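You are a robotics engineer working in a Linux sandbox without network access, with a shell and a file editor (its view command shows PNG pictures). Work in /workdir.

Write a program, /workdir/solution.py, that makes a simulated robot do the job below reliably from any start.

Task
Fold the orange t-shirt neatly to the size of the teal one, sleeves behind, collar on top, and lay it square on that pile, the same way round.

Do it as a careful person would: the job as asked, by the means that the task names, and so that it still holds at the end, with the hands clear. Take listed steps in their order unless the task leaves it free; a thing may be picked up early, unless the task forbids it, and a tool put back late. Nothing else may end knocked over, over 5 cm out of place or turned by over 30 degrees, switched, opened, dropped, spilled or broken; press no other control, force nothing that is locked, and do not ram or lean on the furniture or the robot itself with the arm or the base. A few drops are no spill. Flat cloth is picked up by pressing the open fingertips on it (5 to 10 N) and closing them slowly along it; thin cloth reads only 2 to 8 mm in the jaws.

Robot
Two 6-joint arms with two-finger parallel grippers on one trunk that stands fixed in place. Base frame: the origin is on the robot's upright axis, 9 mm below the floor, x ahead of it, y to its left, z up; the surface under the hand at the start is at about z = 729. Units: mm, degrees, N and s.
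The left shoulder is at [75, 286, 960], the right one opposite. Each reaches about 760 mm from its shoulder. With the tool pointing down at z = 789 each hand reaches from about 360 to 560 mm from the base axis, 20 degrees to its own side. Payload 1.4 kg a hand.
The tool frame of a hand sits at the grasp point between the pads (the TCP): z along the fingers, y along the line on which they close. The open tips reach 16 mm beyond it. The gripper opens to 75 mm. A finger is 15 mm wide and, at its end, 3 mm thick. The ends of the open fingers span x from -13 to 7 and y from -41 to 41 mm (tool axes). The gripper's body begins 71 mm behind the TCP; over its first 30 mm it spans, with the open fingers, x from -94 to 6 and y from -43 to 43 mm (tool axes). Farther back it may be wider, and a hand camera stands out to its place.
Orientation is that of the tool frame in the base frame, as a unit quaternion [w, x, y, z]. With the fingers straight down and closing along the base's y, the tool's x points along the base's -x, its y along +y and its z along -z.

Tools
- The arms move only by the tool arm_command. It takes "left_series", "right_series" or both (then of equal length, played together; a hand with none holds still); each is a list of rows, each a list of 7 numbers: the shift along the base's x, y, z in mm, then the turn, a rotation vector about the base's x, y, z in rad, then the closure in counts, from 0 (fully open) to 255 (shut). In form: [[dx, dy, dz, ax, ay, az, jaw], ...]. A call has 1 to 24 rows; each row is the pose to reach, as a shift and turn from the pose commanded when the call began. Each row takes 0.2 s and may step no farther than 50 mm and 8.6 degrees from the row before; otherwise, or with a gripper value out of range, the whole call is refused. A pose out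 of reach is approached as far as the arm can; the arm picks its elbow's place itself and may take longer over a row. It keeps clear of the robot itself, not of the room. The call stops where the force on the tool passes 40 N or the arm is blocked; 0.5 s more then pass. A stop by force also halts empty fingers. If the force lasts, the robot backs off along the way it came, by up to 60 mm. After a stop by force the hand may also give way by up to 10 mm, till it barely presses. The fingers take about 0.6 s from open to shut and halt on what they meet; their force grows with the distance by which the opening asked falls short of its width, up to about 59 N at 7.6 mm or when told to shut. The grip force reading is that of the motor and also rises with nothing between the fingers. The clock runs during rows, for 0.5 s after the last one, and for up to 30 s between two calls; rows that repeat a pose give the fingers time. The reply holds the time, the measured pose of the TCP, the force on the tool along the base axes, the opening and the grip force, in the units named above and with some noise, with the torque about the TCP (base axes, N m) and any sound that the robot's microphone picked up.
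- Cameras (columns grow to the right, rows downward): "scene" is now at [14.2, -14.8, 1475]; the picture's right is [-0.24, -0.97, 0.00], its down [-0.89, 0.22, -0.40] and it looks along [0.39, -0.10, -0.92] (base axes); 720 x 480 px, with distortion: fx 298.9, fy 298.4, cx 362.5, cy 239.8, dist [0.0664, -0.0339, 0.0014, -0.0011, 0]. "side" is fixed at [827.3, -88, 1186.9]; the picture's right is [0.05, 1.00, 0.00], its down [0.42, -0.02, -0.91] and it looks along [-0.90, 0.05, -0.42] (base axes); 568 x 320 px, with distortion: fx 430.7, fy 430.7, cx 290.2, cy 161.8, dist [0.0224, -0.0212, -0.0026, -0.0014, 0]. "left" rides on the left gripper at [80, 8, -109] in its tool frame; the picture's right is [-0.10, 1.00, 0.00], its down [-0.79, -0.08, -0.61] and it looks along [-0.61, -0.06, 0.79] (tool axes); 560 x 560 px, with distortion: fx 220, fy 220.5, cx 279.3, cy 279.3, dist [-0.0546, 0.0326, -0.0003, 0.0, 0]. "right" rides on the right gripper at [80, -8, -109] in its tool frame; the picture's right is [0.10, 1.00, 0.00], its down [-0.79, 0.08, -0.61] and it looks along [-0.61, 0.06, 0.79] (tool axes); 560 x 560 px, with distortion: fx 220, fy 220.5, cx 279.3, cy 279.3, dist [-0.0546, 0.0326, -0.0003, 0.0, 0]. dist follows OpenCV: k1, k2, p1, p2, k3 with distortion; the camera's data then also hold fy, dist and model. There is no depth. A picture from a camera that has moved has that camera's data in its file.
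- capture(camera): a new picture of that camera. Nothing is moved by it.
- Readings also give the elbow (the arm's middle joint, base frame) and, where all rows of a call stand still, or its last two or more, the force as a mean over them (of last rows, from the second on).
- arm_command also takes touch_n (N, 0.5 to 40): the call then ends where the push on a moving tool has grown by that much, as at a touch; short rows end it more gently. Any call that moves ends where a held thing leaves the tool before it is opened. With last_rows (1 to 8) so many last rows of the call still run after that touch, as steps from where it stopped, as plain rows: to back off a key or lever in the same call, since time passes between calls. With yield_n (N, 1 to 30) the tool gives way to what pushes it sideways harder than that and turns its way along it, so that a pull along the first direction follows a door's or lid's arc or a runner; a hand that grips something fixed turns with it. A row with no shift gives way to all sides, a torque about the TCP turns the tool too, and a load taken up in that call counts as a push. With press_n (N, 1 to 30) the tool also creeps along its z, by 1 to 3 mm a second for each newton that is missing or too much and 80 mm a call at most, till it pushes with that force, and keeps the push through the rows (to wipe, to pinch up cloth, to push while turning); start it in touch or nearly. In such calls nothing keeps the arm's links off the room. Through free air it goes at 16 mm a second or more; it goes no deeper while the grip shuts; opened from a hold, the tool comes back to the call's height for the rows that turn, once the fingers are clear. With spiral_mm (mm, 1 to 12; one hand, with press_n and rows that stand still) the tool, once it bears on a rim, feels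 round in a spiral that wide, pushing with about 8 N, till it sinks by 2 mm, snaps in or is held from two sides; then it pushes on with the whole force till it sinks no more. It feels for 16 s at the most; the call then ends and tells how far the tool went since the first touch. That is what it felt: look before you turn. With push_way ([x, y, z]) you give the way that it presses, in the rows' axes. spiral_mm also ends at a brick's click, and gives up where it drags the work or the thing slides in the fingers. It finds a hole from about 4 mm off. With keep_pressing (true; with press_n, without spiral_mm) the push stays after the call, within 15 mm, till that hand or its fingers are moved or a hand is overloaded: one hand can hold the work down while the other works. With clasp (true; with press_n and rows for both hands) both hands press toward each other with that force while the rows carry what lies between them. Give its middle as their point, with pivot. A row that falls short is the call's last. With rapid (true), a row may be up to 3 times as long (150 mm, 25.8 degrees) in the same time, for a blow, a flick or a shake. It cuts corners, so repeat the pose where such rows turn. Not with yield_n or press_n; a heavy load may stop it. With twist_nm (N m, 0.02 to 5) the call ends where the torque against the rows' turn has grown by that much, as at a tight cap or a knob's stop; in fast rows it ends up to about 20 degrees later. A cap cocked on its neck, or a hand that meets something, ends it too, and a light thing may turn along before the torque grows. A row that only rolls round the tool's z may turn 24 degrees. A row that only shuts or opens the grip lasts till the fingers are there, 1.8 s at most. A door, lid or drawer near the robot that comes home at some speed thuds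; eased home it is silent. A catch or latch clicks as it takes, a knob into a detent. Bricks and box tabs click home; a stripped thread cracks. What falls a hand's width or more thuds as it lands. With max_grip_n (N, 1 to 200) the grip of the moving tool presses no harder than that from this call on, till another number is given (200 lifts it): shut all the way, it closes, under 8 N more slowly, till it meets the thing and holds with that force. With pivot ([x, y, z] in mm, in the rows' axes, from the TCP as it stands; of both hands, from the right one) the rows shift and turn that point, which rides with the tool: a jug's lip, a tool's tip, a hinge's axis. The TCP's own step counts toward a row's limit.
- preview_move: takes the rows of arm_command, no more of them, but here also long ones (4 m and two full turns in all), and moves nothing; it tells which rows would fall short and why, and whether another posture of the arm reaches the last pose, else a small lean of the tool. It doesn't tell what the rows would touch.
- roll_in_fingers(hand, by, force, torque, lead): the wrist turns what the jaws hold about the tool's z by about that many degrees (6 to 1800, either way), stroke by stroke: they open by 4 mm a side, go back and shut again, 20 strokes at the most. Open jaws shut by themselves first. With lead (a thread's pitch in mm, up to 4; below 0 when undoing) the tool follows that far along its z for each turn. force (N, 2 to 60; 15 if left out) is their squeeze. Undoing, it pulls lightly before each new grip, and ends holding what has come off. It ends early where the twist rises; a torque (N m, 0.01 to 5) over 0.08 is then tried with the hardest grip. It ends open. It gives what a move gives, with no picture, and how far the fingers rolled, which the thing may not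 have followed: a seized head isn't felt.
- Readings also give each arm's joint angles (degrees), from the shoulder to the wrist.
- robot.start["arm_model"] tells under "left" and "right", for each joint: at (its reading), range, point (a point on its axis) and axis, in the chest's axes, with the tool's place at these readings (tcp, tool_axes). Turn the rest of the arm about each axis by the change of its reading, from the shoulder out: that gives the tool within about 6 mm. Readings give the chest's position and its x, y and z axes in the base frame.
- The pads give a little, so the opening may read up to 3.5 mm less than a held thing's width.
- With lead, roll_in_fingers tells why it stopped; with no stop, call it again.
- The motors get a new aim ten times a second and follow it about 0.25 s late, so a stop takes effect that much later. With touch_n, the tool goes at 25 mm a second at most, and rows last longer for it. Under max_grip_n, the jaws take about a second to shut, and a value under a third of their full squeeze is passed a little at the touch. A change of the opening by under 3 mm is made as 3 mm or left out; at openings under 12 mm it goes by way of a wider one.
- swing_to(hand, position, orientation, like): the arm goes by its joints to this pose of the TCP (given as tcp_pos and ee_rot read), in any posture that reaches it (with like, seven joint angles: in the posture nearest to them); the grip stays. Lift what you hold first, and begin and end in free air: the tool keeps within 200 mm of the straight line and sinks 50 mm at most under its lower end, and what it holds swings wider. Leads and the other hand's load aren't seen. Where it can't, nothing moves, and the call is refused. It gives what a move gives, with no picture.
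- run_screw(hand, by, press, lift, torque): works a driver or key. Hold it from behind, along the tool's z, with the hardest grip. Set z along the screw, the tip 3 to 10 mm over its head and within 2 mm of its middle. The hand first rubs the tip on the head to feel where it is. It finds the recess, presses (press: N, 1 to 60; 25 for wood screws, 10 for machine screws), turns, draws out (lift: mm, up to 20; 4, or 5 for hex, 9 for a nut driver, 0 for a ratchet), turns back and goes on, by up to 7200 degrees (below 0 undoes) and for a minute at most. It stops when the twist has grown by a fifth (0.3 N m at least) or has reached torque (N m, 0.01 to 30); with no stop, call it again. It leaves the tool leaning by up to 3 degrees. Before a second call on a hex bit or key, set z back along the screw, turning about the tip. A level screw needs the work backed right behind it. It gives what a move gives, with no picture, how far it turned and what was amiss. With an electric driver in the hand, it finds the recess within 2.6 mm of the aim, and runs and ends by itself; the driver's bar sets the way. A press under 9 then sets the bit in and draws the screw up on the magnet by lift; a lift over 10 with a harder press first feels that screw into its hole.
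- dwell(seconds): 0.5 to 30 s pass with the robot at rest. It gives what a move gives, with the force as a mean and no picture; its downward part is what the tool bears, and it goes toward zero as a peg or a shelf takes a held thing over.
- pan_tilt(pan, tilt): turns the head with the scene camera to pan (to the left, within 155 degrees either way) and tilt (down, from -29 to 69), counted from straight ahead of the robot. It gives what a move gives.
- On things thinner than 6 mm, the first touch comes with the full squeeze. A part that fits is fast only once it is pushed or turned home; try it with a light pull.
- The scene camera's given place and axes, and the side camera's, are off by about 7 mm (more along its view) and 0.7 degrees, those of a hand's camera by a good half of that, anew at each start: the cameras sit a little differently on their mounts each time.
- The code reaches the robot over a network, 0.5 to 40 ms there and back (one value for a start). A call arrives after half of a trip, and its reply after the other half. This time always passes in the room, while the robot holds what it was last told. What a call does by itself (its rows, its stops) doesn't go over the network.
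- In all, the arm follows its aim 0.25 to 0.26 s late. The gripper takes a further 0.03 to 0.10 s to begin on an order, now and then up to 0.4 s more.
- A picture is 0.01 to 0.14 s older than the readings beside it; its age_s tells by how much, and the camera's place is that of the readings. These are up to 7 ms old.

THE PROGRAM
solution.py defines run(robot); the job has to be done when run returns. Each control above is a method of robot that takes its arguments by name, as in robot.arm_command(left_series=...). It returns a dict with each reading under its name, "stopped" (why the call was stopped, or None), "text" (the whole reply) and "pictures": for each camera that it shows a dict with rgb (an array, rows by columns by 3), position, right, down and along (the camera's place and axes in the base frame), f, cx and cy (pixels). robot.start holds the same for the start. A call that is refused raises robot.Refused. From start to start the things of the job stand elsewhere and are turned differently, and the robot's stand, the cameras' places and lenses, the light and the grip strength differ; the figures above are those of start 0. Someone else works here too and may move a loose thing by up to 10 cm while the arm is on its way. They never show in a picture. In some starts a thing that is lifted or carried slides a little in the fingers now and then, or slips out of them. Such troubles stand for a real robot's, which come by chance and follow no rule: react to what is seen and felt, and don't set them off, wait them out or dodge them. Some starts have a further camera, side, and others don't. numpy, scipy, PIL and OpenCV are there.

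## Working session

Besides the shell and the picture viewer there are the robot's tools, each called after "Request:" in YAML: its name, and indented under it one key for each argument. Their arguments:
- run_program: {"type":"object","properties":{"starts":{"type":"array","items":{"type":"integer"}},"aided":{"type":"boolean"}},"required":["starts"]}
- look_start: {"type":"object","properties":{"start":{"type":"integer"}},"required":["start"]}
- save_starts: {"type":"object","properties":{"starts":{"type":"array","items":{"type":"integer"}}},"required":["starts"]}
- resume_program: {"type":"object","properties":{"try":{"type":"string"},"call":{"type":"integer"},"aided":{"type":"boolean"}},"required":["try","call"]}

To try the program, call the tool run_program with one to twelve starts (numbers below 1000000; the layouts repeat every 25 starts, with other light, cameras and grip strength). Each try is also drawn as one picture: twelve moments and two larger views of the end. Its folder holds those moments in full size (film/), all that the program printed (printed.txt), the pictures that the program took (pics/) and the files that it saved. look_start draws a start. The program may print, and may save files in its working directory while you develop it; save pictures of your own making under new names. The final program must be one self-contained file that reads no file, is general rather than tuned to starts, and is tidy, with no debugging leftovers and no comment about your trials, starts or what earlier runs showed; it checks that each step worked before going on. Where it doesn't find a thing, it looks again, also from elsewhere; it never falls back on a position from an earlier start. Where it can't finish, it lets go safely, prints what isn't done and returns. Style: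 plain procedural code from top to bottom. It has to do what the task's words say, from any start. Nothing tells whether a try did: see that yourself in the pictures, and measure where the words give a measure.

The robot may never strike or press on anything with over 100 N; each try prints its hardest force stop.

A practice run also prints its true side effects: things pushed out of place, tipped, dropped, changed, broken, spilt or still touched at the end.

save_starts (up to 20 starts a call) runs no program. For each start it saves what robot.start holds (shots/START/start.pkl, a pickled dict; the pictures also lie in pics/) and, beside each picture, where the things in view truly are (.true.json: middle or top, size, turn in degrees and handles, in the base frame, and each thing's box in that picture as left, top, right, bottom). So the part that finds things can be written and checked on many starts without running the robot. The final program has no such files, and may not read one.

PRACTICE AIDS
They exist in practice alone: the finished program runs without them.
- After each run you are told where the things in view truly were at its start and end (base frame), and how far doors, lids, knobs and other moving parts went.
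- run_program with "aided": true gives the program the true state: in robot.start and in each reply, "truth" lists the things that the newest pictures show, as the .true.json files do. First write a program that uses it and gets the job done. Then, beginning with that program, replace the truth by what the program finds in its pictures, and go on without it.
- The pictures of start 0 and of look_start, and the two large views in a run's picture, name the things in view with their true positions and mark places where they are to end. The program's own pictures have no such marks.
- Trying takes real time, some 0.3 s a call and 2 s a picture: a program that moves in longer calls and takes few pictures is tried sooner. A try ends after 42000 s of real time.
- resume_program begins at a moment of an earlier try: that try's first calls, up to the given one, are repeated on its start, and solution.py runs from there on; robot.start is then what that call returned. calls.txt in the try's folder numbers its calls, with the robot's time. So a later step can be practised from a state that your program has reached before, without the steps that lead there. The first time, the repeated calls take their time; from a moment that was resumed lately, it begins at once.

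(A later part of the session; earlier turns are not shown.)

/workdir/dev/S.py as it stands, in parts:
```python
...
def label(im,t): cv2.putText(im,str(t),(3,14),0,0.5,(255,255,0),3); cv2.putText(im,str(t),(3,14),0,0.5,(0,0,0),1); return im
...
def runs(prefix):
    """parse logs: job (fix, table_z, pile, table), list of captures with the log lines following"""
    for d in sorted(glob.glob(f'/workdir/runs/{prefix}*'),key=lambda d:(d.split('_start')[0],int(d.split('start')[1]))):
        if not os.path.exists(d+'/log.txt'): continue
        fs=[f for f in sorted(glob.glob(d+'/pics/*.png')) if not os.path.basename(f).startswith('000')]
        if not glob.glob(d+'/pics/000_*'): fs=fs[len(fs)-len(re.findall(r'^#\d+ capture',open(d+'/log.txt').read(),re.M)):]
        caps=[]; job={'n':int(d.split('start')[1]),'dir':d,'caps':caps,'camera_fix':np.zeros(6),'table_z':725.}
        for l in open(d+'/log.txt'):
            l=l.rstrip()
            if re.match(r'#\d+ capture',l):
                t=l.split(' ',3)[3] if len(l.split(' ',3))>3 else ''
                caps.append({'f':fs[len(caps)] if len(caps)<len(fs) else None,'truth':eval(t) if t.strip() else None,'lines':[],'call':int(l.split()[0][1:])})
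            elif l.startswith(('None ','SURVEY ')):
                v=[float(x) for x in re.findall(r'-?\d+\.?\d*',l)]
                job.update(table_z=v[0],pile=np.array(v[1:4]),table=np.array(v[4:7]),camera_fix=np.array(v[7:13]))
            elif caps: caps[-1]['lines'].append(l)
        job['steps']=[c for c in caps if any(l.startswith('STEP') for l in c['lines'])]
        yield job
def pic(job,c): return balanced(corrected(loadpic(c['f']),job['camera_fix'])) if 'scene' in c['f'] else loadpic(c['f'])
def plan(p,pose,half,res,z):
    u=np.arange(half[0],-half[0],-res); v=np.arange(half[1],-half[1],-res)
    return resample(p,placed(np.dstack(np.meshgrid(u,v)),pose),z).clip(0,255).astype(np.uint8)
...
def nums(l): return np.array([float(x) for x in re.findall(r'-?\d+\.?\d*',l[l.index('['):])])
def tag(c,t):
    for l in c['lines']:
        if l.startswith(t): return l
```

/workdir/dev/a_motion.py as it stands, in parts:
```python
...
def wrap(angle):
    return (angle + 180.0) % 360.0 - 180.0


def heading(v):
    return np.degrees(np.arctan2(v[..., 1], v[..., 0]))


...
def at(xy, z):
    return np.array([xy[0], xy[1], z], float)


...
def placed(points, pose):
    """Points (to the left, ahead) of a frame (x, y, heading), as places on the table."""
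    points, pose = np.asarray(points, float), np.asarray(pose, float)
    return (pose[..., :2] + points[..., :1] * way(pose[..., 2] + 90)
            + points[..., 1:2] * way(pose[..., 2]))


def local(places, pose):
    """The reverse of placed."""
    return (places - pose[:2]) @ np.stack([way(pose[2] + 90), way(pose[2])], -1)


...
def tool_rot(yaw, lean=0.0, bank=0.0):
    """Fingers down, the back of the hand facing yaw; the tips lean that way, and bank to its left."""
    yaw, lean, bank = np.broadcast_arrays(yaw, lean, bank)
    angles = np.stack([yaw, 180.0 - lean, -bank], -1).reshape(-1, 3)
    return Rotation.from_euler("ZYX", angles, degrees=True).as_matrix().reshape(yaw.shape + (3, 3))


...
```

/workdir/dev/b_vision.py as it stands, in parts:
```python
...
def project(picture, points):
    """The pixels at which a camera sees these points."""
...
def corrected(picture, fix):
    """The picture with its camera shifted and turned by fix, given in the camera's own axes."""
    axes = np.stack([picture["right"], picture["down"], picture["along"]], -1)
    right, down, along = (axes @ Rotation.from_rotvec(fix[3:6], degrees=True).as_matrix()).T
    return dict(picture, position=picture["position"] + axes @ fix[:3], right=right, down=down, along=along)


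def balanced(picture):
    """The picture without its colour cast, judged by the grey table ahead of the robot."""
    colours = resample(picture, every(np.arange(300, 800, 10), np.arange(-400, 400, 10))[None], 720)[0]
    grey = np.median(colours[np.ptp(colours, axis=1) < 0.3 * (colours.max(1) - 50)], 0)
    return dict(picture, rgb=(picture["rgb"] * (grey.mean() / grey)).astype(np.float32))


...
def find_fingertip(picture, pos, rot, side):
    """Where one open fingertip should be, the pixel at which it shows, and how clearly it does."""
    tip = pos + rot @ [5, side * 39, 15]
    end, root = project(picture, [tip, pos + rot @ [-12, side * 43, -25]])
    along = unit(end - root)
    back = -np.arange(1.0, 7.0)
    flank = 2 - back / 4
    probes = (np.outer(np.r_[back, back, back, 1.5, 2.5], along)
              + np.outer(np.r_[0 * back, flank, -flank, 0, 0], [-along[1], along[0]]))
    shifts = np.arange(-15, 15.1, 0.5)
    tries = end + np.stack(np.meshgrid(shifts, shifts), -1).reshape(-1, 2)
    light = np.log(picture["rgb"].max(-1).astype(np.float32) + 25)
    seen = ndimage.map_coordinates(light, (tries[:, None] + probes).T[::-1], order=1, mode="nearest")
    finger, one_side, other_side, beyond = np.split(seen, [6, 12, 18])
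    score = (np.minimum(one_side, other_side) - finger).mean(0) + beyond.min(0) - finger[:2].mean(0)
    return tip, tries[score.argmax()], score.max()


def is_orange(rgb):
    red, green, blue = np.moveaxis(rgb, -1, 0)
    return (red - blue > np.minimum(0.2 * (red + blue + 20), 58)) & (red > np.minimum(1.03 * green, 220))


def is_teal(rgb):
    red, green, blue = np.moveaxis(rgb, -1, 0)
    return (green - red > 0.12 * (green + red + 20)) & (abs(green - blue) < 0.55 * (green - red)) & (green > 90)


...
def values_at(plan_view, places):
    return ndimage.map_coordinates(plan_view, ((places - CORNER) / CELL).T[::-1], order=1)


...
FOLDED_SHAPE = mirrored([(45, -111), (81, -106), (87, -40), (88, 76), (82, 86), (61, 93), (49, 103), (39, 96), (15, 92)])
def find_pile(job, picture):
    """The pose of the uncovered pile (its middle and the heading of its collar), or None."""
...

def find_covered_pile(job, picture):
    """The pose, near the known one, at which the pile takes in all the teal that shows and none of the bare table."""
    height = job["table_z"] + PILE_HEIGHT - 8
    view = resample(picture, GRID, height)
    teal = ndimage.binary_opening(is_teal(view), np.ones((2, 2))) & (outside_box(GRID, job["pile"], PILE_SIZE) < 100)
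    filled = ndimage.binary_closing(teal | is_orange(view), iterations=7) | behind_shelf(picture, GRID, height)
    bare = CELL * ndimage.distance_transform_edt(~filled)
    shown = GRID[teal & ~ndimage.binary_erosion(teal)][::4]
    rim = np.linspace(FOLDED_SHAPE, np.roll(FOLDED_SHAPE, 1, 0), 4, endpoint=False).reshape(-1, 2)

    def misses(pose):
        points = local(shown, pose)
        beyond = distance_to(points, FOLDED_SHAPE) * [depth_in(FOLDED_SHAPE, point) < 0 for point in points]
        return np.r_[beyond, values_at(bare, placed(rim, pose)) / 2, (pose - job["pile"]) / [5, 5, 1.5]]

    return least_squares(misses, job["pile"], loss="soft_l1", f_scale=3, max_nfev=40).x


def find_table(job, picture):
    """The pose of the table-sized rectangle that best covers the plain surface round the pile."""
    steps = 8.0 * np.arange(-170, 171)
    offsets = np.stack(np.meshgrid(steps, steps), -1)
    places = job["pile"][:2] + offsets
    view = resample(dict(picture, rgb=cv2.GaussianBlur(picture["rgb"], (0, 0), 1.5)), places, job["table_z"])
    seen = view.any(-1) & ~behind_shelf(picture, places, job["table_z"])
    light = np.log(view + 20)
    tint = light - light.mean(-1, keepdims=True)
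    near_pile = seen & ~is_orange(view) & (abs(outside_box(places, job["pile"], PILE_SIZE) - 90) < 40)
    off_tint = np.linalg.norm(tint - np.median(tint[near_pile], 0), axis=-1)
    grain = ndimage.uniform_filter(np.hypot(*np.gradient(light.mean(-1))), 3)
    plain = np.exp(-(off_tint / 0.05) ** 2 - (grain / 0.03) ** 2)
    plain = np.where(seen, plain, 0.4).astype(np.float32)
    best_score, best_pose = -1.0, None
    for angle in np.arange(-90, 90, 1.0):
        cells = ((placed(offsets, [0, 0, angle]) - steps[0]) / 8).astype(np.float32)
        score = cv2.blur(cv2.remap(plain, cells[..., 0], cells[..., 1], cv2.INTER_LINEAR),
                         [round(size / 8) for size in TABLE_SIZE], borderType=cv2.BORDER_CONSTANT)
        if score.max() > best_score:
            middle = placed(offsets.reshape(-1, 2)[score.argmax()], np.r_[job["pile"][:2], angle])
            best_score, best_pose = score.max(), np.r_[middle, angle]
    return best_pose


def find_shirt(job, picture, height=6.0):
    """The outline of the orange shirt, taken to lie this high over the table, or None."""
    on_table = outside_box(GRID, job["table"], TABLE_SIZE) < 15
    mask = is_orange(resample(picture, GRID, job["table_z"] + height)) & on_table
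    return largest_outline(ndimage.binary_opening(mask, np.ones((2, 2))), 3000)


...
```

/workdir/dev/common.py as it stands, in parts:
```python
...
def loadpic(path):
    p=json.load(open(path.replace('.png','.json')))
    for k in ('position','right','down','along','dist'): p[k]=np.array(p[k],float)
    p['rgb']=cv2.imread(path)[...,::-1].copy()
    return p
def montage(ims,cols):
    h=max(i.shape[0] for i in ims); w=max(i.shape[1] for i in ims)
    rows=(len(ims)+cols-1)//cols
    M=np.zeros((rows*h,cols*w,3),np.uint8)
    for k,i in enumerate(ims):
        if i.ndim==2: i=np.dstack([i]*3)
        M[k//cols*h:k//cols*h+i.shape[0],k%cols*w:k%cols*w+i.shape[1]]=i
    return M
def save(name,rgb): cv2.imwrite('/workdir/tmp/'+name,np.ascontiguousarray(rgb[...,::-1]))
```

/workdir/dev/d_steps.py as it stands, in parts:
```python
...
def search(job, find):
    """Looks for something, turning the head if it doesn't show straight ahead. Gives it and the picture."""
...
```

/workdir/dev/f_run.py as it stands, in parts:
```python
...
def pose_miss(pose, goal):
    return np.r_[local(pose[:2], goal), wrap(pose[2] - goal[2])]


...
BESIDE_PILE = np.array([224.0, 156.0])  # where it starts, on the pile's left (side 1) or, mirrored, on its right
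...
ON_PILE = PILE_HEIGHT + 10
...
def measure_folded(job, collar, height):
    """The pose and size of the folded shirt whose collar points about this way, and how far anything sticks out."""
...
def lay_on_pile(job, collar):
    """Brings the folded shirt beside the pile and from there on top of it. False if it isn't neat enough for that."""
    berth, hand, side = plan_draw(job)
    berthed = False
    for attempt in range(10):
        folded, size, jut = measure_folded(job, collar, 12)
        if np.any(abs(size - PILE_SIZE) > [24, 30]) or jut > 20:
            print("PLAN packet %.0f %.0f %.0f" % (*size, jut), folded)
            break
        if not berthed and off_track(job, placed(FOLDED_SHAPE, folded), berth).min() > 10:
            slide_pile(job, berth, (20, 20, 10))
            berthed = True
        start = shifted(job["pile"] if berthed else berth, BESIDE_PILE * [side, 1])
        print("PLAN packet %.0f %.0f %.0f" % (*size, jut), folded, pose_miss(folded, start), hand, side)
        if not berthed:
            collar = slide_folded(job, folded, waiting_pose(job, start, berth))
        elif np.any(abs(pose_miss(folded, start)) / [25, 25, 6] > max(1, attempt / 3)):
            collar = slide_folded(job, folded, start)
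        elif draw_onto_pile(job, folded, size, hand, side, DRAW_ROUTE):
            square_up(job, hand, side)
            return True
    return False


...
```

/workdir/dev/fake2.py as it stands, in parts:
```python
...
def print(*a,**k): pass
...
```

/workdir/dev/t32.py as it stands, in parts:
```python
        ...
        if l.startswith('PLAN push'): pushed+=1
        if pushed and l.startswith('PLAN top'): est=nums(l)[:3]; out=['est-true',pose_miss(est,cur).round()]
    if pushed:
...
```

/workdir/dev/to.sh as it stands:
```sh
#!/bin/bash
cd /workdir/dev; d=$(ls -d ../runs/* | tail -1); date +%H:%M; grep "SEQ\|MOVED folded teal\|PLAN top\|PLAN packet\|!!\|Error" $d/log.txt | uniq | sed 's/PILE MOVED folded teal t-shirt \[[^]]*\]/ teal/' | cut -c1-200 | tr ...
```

View /workdir/tmp/m.png

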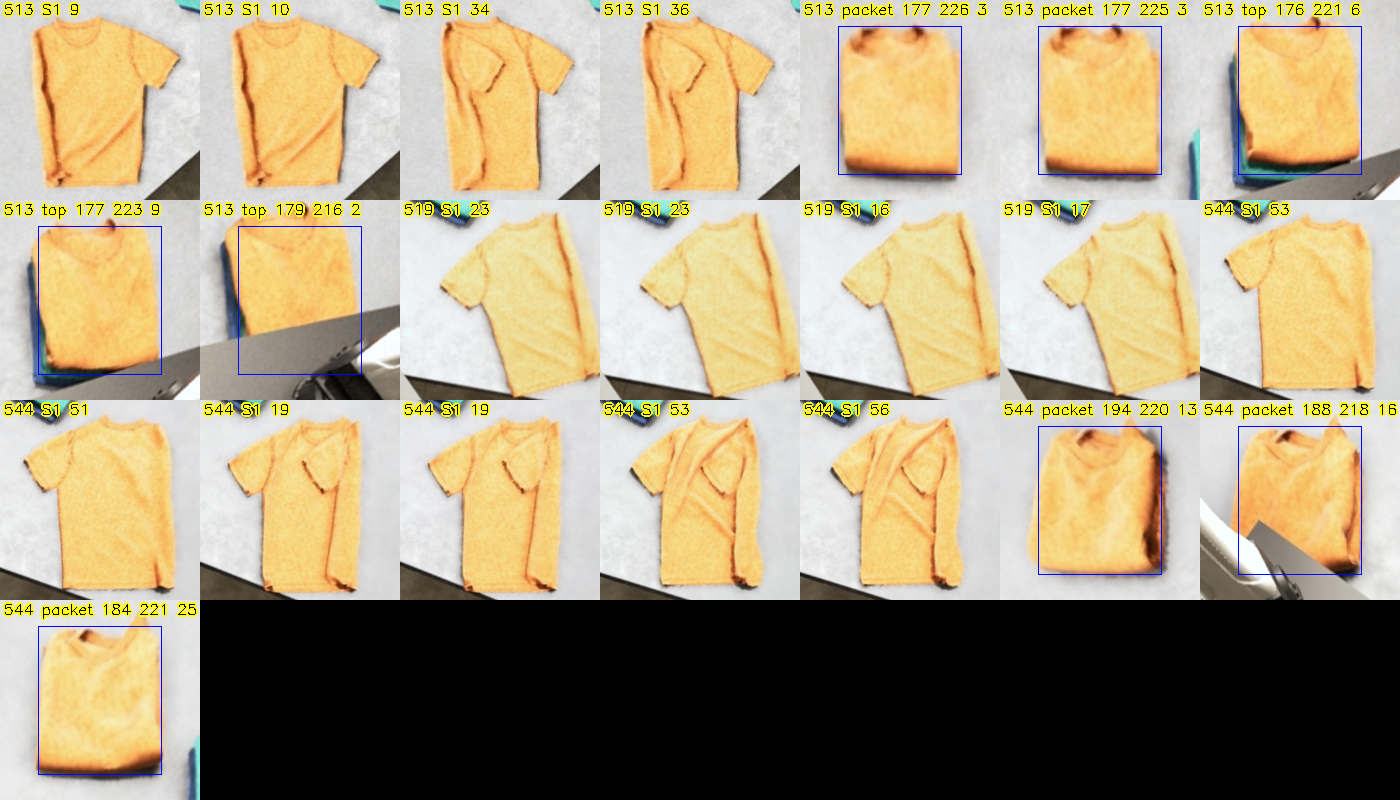

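```bash
cd /workdir/dev && cat > t33.py <<'E'
exec(open('S.py').read())
import inspect
src=open('b_vision.py').read(); src=src[src.index('def find_covered_pile'):src.index('def find_table')]
exec(src.replace('find_covered_pile','v1').replace('is_teal(view) | is_orange(view)','np.ptp(view, axis=-1) > 0.22 * view.max(-1)'))
E=[]
for r in sys.argv[1].split(','):
  for j in runs(r):
    L=open(j['dir']+'/log.txt').read(); T=[eval(t) for t in re.findall(r'^TRUTH (.*)',L,re.M)]
    tops=[c for c in j['caps'] if tag(c,'PLAN top')]
    if not T or 'folded teal t-shirt' not in T[0]: continue
    t=T[0]['folded teal t-shirt']; true=np.r_[t['centre'][:2],t['yaw']+90]
    pk=[c for c in j['caps'] if tag(c,'PLAN packet') and c['call']<tops[0]['call']][-1]; l=tag(pk,'PLAN packet'); v=nums(l); a=v[2]-v[5]
    prior=np.r_[placed(-v[3:5]-(BESIDE_PILE if r>'075' else np.array([228,150]))*[v[6],1],np.r_[v[:2],a]),wrap(a)]
    close=[c['call'] for c in j['caps'] if tag(c,'CLOSE')][0]; cs=[c for c in tops if c['call']<close]
    row=[pose_miss(prior,true)]
    for f in (find_covered_pile,v1):
        p=prior
        for c in cs: p=f(dict(j,pile=p),pic(j,c))
        row.append(pose_miss(p,true))
    E.append(row)
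    if abs(np.array(row)).max()>7: print(j['n'],*[x.round().astype(int) for x in row])
E=np.array(E); print(len(E),'mean',*E.mean(0),'sd',*E.std(0))
E
python3 t33.py 075,076,077,078
```

```text
429 [10 -4  1] [ 2  7 -1] [ 2  7 -1]
434 [-3 -2  0] [-10   6  -4] [-10   6  -4]
437 [1 1 0] [7 9 1] [7 9 1]
438 [4 7 1] [ 5 10  0] [ 5 10  0]
441 [1 0 1] [ 0  8 -2] [ 0  8 -2]
454 [ 7 -3  1] [ 4 14 -1] [ 4 14 -1]
455 [-2  5  1] [-3 14  3] [-3 14  3]
465 [23  4  2] [29  3  4] [29  3  4]
477 [0 2 0] [ 0 11 -1] [ 0 11 -1]
481 [1 3 1] [-5 17 -3] [-5 17 -3]
484 [-2  1  1] [-7  9  1] [-7  9  1]
488 [3 7 1] [5 4 0] [5 4 0]
500 [8 5 1] [7 9 1] [7 9 1]
510 [ 1 -2  0] [ 0  9 -2] [ 0  9 -2]
521 [-1  1  0] [-3 13  4] [-3 13  4]
619 [2 4 1] [ 4 11 -1] [ 4 11 -1]
42 mean [1.5 0.8 0.9] [-0.2  4.8 -0.4] [-0.2  4.8 -0.4] sd [4.7 3.  0.9] [6.  4.9 2.1] [6.  4.9 2.1]
```

```bash
cd /workdir/dev && grep -h TRUTH ../runs/076_start465/log.txt | cut -c1-620; cat > t34.py <<'E'
exec(open('S.py').read())
ims=[]
for r in sys.argv[1].split(','):
  for j in runs(r):
    L=open(j['dir']+'/log.txt').read(); T=[eval(t) for t in re.findall(r'^TRUTH (.*)',L,re.M)]
    t=T[0]['folded teal t-shirt']; true=np.r_[t['centre'][:2],t['yaw']+90]; print(j['n'],'survey',pose_miss(j['pile'],true),j['table_z'],t['foot_top_z'])
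    for c in [j['steps'][0]]+[c for c in j['caps'] if tag(c,'PLAN packet')][:2]+[c for c in j['caps'] if tag(c,'PLAN top')][1:2]:
        p=pic(j,c); im=plan(p,true,(170,170),1.4,j['table_z']+34).copy(); est=find_pile(j,p) if not tag(c,'PLAN top') else nums(tag(c,'PLAN top'))[:3]
        for pose,col in((true,(255,0,0)),(est,(0,0,255))):
            if pose is not None: cv2.polylines(im,[np.round((170-local(placed(FOLDED_SHAPE,pose),true))/1.4).astype(np.int32)],True,col)
        ims.append(label(im,'%d %s'%(j['n'],None if est is None else pose_miss(est,true).round())))
save('m.png',montage(ims,4))
E
python3 t34.py 076_start465,075_start429,077_start481
```

```text
TRUTH {'orange t-shirt': {'centre': [495.0, -623.0, 764.0], 'corners': [[447.0, -741.0, 759.0], [628.0, -648.0, 755.0], [542.0, -489.0, 764.0], [368.0, -599.0, 760.0]], 'top_z': 783.0, 'own_corners': [[562.0, -557.0, 760.0], [565.0, -610.0, 763.0], [505.0, -574.0, 773.0], [465.0, -562.0, 762.0]], 'lies_open': 0.27, 'neck': [586.0, -556.0, 754.0]}, 'folded teal t-shirt': {'centre': [515.0, -638.0, 741.0], 'size': [189.0, 229.0, 21.0], 'yaw': -61.0, 'tilt': 0, 'foot_top_z': [731.0, 752.0]}, 'folded blue t-shirt': {'centre': [510.0, -639.0, 720.0], 'size': [189.0, 229.0, 21.0], 'yaw': -63.0, 'tilt': 0, 'foot_top_z':
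465 survey [22.8  3.8  1.6] 709.4603471027913 [731.0, 752.0]
429 survey [10.5 -4.1  1.2] 725.6021066566753 [746.0, 767.0]
481 survey [1.3 2.9 0.9] 722.9901801464158 [744.0, 764.0]
```

View /workdir/tmp/m.png

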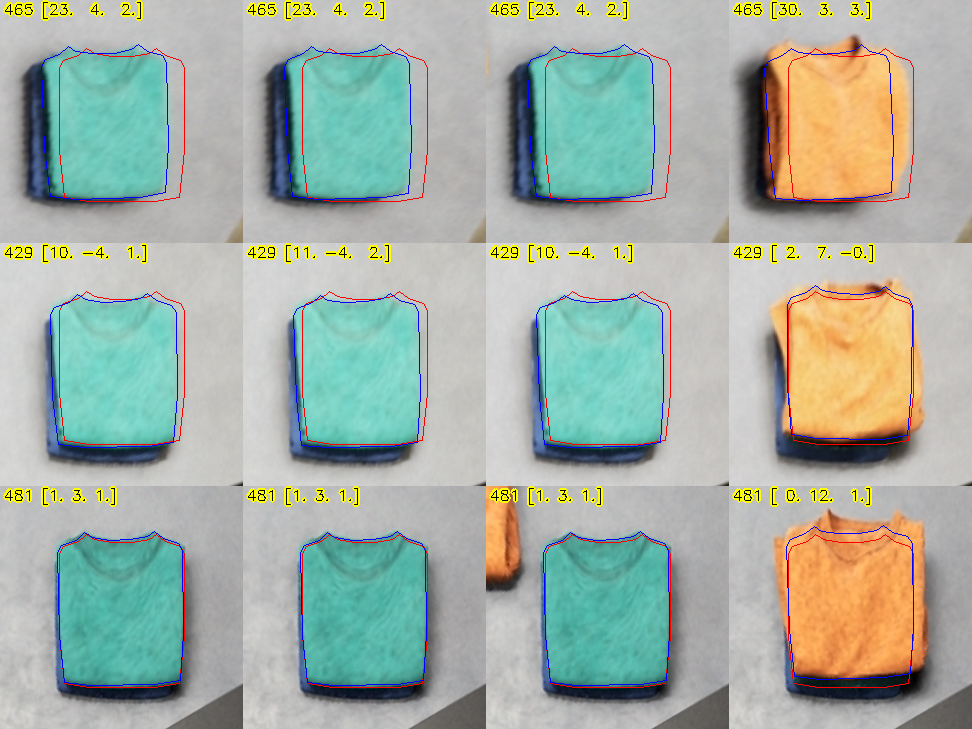

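```bash
cd /workdir/dev && cat > t35.py <<'E'
exec(open('S.py').read())
E=[]
for r in sys.argv[1].split(','):
  for j in runs(r):
    L=open(j['dir']+'/log.txt').read(); m=re.search(r'PILE MOVED folded teal.*',L); T=[eval(t) for t in re.findall(r'^TRUTH (.*)',L,re.M)]
    if 'pile' not in j: continue
    if m: v=nums(m[0]); true=np.r_[v[:2],v[6]+90]; z=v[2]-30
    elif T and 'folded teal t-shirt' in T[0]: t=T[0]['folded teal t-shirt']; true=np.r_[t['centre'][:2],t['yaw']+90]; z=t['centre'][2]-30
    else: continue
    e=j['pile'][:2]-true[:2]; E.append([*e,j['table_z']-z])
    if np.linalg.norm(e)>8: print(j['n'],j['n']%25,true,e,'dz %.1f'%(j['table_z']-z),j['camera_fix'])
E=np.array(E); print(len(E),E.mean(0),E.std(0))
E
python3 t35.py 064,070,075,076,077,078; python3 - <<'E'
import glob,cv2,numpy as np,json
fs=[f for f in sorted(glob.glob('/workdir/runs/076_start465/pics/*scene.png'))][3:12:2]
print(json.load(open(fs[0][:-3]+'json')))
cv2.imwrite('/workdir/tmp/m.png',np.vstack([np.hstack([cv2.resize(cv2.imread(f),None,fx=.7,fy=.7,interpolation=cv2.INTER_AREA) for f in fs[k:k+2]]) for k in (0,2)]))
E
```

```text
388 13 [ 207. -337.  -14.] [8.8 0.1] dz -5.0 [ 5.6 -3.5 14.4  0.3  0.1  0.5]
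400 0 [ 385. -482.    0.] [3.  9.9] dz -2.4 [22.6 -1.3  8.9  0.2 -1.4 -0.6]
411 11 [ 522. -360.   28.] [-6.1  7.1] dz -1.1 [ 9.7  2.4 -2.9 -0.4 -0.3  0.2]
413 13 [ 207. -337.  -14.] [9.1 1.3] dz -4.9 [ 1.8 -4.   3.2  0.4 -0.5  1.1]
429 4 [ 494. -526.  -18.] [-0.6 11.3] dz -0.4 [ 30.9  -0.2 -25.4   0.5  -0.8  -0.3]
438 13 [ 207. -337.  -14.] [8.8 0.8] dz -4.6 [ 7.1 -5.9  2.4  0.3 -0.2 -0.3]
465 15 [ 515. -638.   29.] [-7.7 21.8] dz -1.5 [26.   2.5 -4.3 -0.3 -1.5  0.1]
470 20 [661.  78.  35.] [-8.7 -0.2] dz -1.0 [ 8.3  5.7 -0.5 -0.6  1.1  0.6]
488 13 [ 207. -337.  -14.] [8.9 0.9] dz -4.2 [ 5.3 -1.   2.5  0.3 -0.6 -0.2]
500 0 [ 385. -482.    0.] [5.1 8.4] dz -2.0 [24.5  1.5 10.2 -0.3 -1.2  0.5]
513 13 [ 207. -337.  -14.] [7.9 1.5] dz -4.8 [ 3.6 -2.1  6.7  0.5 -0.8 -0.3]
70 [ 0.3  1.  -1.5] [4.  3.8 1.5]
{'position': [24.7, 0.1, 1482.4], 'right': [0.0013, -1.0, 0.0], 'down': [-0.8665, -0.0012, -0.4992], 'along': [0.4992, 0.0007, -0.8665], 'f': 298.8, 'cx': 362.5, 'cy': 239.8, 'fy': 298.3, 'dist': [0.0664, -0.0339, 0.0014, -0.0011, 0], 'model': 'radial', 'age_s': 0.067}
```

View /workdir/tmp/m.png

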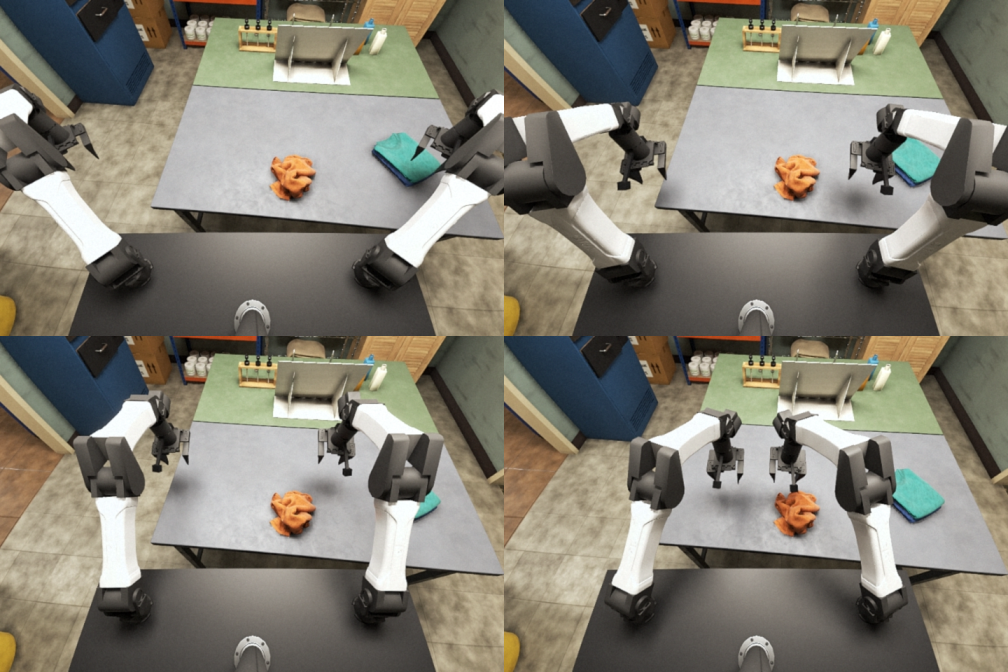

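```bash
cd /workdir/dev && cat > t36.py <<'E'
exec(open('S.py').read())
D=[]
for r in '064,070,075,076,077,078'.split(','):
  for j in runs(r):
    L=open(j['dir']+'/log.txt').read(); m=re.search(r'PILE MOVED folded teal.*',L); T=[eval(t) for t in re.findall(r'^TRUTH (.*)',L,re.M)]
    if 'pile' not in j: continue
    if m: v=nums(m[0]); true=np.r_[v[:2],v[6]+90]
    elif T and 'folded teal t-shirt' in T[0]: t=T[0]['folded teal t-shirt']; true=np.r_[t['centre'][:2],t['yaw']+90]
    else: continue
    lines={int(l.split()[0][1:]):l for l in L[:L.index('SURVEY')].split('\n') if l.startswith('#')}; S=[]
    for c in j['caps']:
        if c['call'] not in lines: continue
        for h,p in re.findall(r'\| ([lr]) (\[[^\]]*\])',lines[c['call']-1]):
            p=nums(p); s=1 if h=='l' else -1
            if p[2]>950: continue
            x,y,yaw=min([(400,580,35),(340,350,10),(570,290,0),(490,110,0),(310,130,0)],key=lambda q:np.hypot(q[0]-p[0],q[1]-abs(p[1])))
            P=balanced(loadpic(c['f'])); t,px,sc=find_fingertip(P,p,tool_rot(s*yaw,np.interp(x,[400,570],[0,15])),-s)
            e=project(P,[t])[0].round().astype(int); S.append((t,px,sc,P['rgb'][e[1]-25:e[1]+25,e[0]-25:e[0]+25].clip(0,255).astype(np.uint8),px-e+25))
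    raw=dict(P,rgb=None); z=j['table_z']+34
    D.append(dict(n=j['n'],S=S,raw=raw,fix=j['camera_fix'],true=true,z=z,pile=j['pile'],ppx=project(corrected(raw,j['camera_fix']),[at(j['pile'],z)])[0]))
pickle.dump(D,open('cal.pkl','wb'))
ims=[]
for d in D:
    if d['n'] in(465,429,500,477):
        t,px,sc=[np.array([s[k] for s in d['S']]) for k in range(3)]; print(d['n'],(px-project(d['raw'],t))[:,0].round(0).astype(int),sc[:6])
        for s in d['S'][:8]:
            im=cv2.resize(s[3],None,fx=3,fy=3,interpolation=cv2.INTER_CUBIC); cv2.circle(im,(s[4]*3+1).astype(int).tolist(),3,(255,0,0),-1); ims.append(label(im,'%d %.1f'%(d['n'],s[2])))
save('m.png',montage(ims,8))
E
python3 t36.py
```

```text
429 [  5 -15   3 -15  -3 -12  -3 -11  -4 -10  -5  -9  -7 -10  -7 -10 -10 -10] [2.1 1.6 2.4 1.7 2.3 2.4]
465 [ 4  0  4  3  0 -3  0 -2 -1 -1 -1  0  0 -4 -1 -3 -5 -4] [2.  1.8 2.  1.2 2.1 2.4]
477 [-4  0 -4  0 -4  1 -5  1 -3  2 -3  2  0  1  1 -4  3 -4  4] [2.3 2.2 2.3 1.7 1.8 2.1]
500 [-3  3 -2  2 -4  0 -4  0 -5 -1 -4 -1 -4 -5 -4 -6 -4] [2.3 2.4 2.8 2.  2.4 1.7]
```

View /workdir/tmp/m.png

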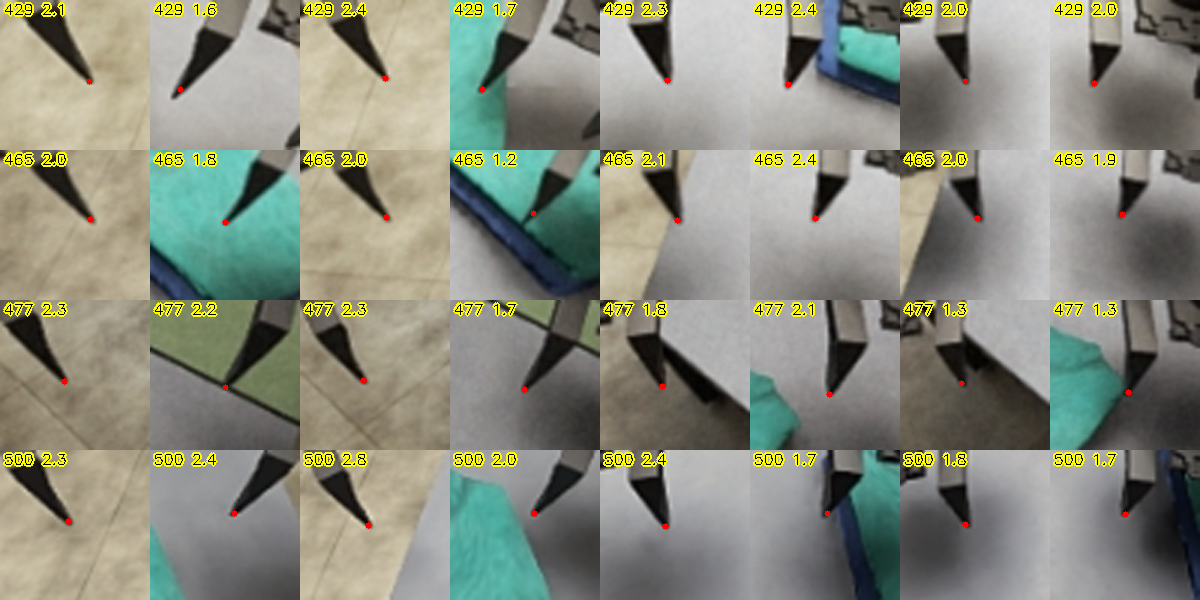

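```bash
cd /workdir/dev && sed -i 's/shifts = np.arange(-15, 15.1, 0.5)/shifts = np.arange(-18, 18.1, 0.5)/' b_vision.py && cp cal.pkl cal15.pkl && python3 t36.py >/dev/null; cat > t37.py <<'E'
exec(open('S.py').read())
for f in ('cal15.pkl','cal.pkl'):
  D=pickle.load(open(f,'rb'))
  for name in('soft','soft+cauchy','w1'):
    E=[]; out=[]
    for d in D:
        t,px,sc=[np.array([s[k] for s in d['S']]) for k in range(3)]; w=np.clip(sc-(0.9 if name=='w1' else 0.5),0,1)[:,None]
        m=lambda fix:np.r_[(w*(project(corrected(d['raw'],fix),t)-px)).ravel(),fix/[6,6,10,.6,.6,.6]]
        fix=least_squares(m,np.zeros(6),loss='soft_l1').x
        if name=='soft+cauchy': fix=least_squares(m,fix,loss='cauchy').x
        P=corrected(d['raw'],fix); p=least_squares(lambda p:project(P,[at(p,d['z'])])[0]-d['ppx'],d['pile'][:2]).x; E.append(p-d['true'][:2]); r=project(P,t)-px; out.append((abs(r).max(1)>4).sum())
        if d['n']==465 and name=='soft' and f=='cal.pkl': print(r.T,fix)
    E=np.array(E); e=np.linalg.norm(E,axis=1); print(f,name,E.std(0),'outl',sum(out),[(D[k]['n'],int(e[k])) for k in np.argsort(-e)[:5]])
E
python3 t37.py
```

```text
cal15.pkl soft [4.1 3.7] outl 61 [(465, 22), (429, 11), (400, 10), (411, 9), (500, 9)]
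cal15.pkl soft+cauchy [4.  3.9] outl 71 [(465, 23), (429, 12), (400, 11), (500, 10), (470, 9)]
cal15.pkl w1 [4.1 3.7] outl 61 [(465, 20), (429, 11), (400, 10), (500, 9), (413, 9)]
[[-1.1  0.3 -0.1 -2.7 -0.9  0.2  0.1 -0.5  1.  -0.6  1.6 -0.4 -1.3  2.3 -0.2  0.3  1.   1.6]
 [ 0.4 -2.5  0.1  1.3 -0.9 -0.1 -0.6  0.5 -1.3 -0.6 -1.   0.1  2.6  1.8  2.5  1.4 -0.1 -0.7]] [25.1  2.2 -5.3 -0.4 -1.4  0.1]
cal.pkl soft [4.2 3.6] outl 80 [(465, 22), (400, 10), (411, 9), (500, 9), (413, 9)]
cal.pkl soft+cauchy [4.  3.8] outl 91 [(465, 23), (400, 11), (500, 10), (470, 9), (411, 9)]
cal.pkl w1 [4.1 3.5] outl 82 [(465, 20), (400, 10), (500, 9), (413, 9), (411, 9)]
```

```bash
cd /workdir/dev && python3 - <<'E'
s=open('t33.py').read()
a=s.index("exec(src.replace"); b=s.index("E=[]")
s=s[:a]+"""exec(src.replace('find_covered_pile','v1').replace('values_at(bare, placed(rim, pose)) / 2, ',''))
M=[]
"""+s[b:]
s=s.replace("    if abs(np.array(row)).max()>7: print(j['n'],*[x.round().astype(int) for x in row])","""    if abs(row[2]-row[0]).max()>3: print(j['n'],*[x.round().astype(int) for x in row])
    P=pic(j,cs[-1]); see_shirt=lambda job,h:(find_shirt(job,P,h),P); f,size,_=measure_folded(j,prior[2],ON_PILE)
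    C=local(np.array(T[0]['orange t-shirt']['corners'])[:,:2],true); ob=local(true[:2]*2-P['position'][:2],true)/(P['position'][2]-j['table_z']-50)
    o=np.argsort(C[:,0]); Wd=C[o[2:],0].mean()-C[o[:2],0].mean(); e1=C[o[2:]].mean(0)-C[o[:2]].mean(0); o=np.argsort(C[:,1]); Ld=C[o[2:],1].mean()-C[o[:2],1].mean(); e2=C[o[2:]].mean(0)-C[o[:2]].mean(0)
    M.append([j['n'],*pose_miss(f,prior),*size,*C.mean(0),-(heading(e1)+heading(e2)-90)/2,Wd,Ld,*ob,*local(np.array(T[0]['orange t-shirt']['centre'][:2]),true)])""")
s+="""
M=np.array(M); np.save('/tmp/M.npy',M)
for nm,y,x in (('u',M[:,1]-M[:,6],M[:,11]),('uc',M[:,1]-M[:,13],M[:,11]),('v',M[:,2]-M[:,7],M[:,12]),('vc',M[:,2]-M[:,14],M[:,12]),('a',M[:,3]-M[:,8],M[:,11]),('W',M[:,4]-M[:,9],abs(M[:,11])),('L',M[:,5]-M[:,10],abs(M[:,12]))):
    p=np.polyfit(x,y,1); print(nm,'slope %.1f const %.1f sd %.1f'%(*p,(y-np.polyval(p,x)).std()))
print('true mean',M[-21:,6:11].mean(0),M[-21:,13:].mean(0),'sd',M[-21:,6:11].std(0))
"""
open('t33.py','w').write(s)
E
python3 t33.py 075,076,077,078
```

```text
427 [0 2 0] [-3  4  0] [ 1 -3  0]
435 [ 0 -2  0] [3 5 2] [ 1 -6  1]
442 [0 2 0] [-3  3 -5] [ 0 -1  0]
455 [-2  5  1] [-3 14  3] [4 4 0]
457 [-7  3  1] [-4  4 -4] [-7 -1  1]
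464 [-4  3  1] [-4  2  2] [ 7  1 -1]
466 [ 2 -1  1] [-1 -4 -2] [  3 -15   1]
468 [0 3 0] [-1 -1 -2] [ 1 -9  0]
470 [ 4 -4  0] [ 3  1 -1] [ 3 -7  0]
471 [ 0 -3  0] [-2 -5  0] [ -2 -10   1]
472 [-2  3  2] [-6  2  0] [-2  0  2]
476 [ 2 -4  0] [ 2 -1  2] [ 8 -4 -1]
483 [-3  1  5] [1 6 1] [9 1 3]
484 [-2  1  1] [-7  9  1] [-5 -4  1]
487 [ 0 -2  0] [-4  0 -2] [-2 -8  0]
488 [3 7 1] [5 4 0] [13  3 -1]
492 [0 2 0] [-4  2 -2] [-9 -1  0]
503 [-5  1  1] [-5 -1 -1] [ 0 -3  0]
513 [5 6 2] [-1  0 -2] [7 2 2]
569 [0 3 1] [-3  5 -2] [ 1 -7  1]
594 [1 3 1] [-4  4 -3] [ 1 -8  1]
619 [2 4 1] [ 4 11 -1] [-5  1  1]
42 mean [1.5 0.8 0.9] [-0.2  4.8 -0.4] [ 2.5 -2.3  0.6] sd [4.7 3.  0.9] [6.  4.9 2.1] [5.5 4.1 0.9]
u slope 0.4 const -2.2 sd 3.6
uc slope 1.2 const 0.1 sd 3.0
v slope -4.3 const 4.6 sd 2.9
vc slope 3.8 const 5.5 sd 2.4
a slope -1.1 const -1.6 sd 2.0
W slope 12.0 const 15.3 sd 9.0
L slope 5.1 const 25.1 sd 6.7
true mean [ -0.6   1.8   1.8 170.4 198.2] [-2.9 -4.2] sd [6.2 4.6 5.3 8.6 7.4]
```

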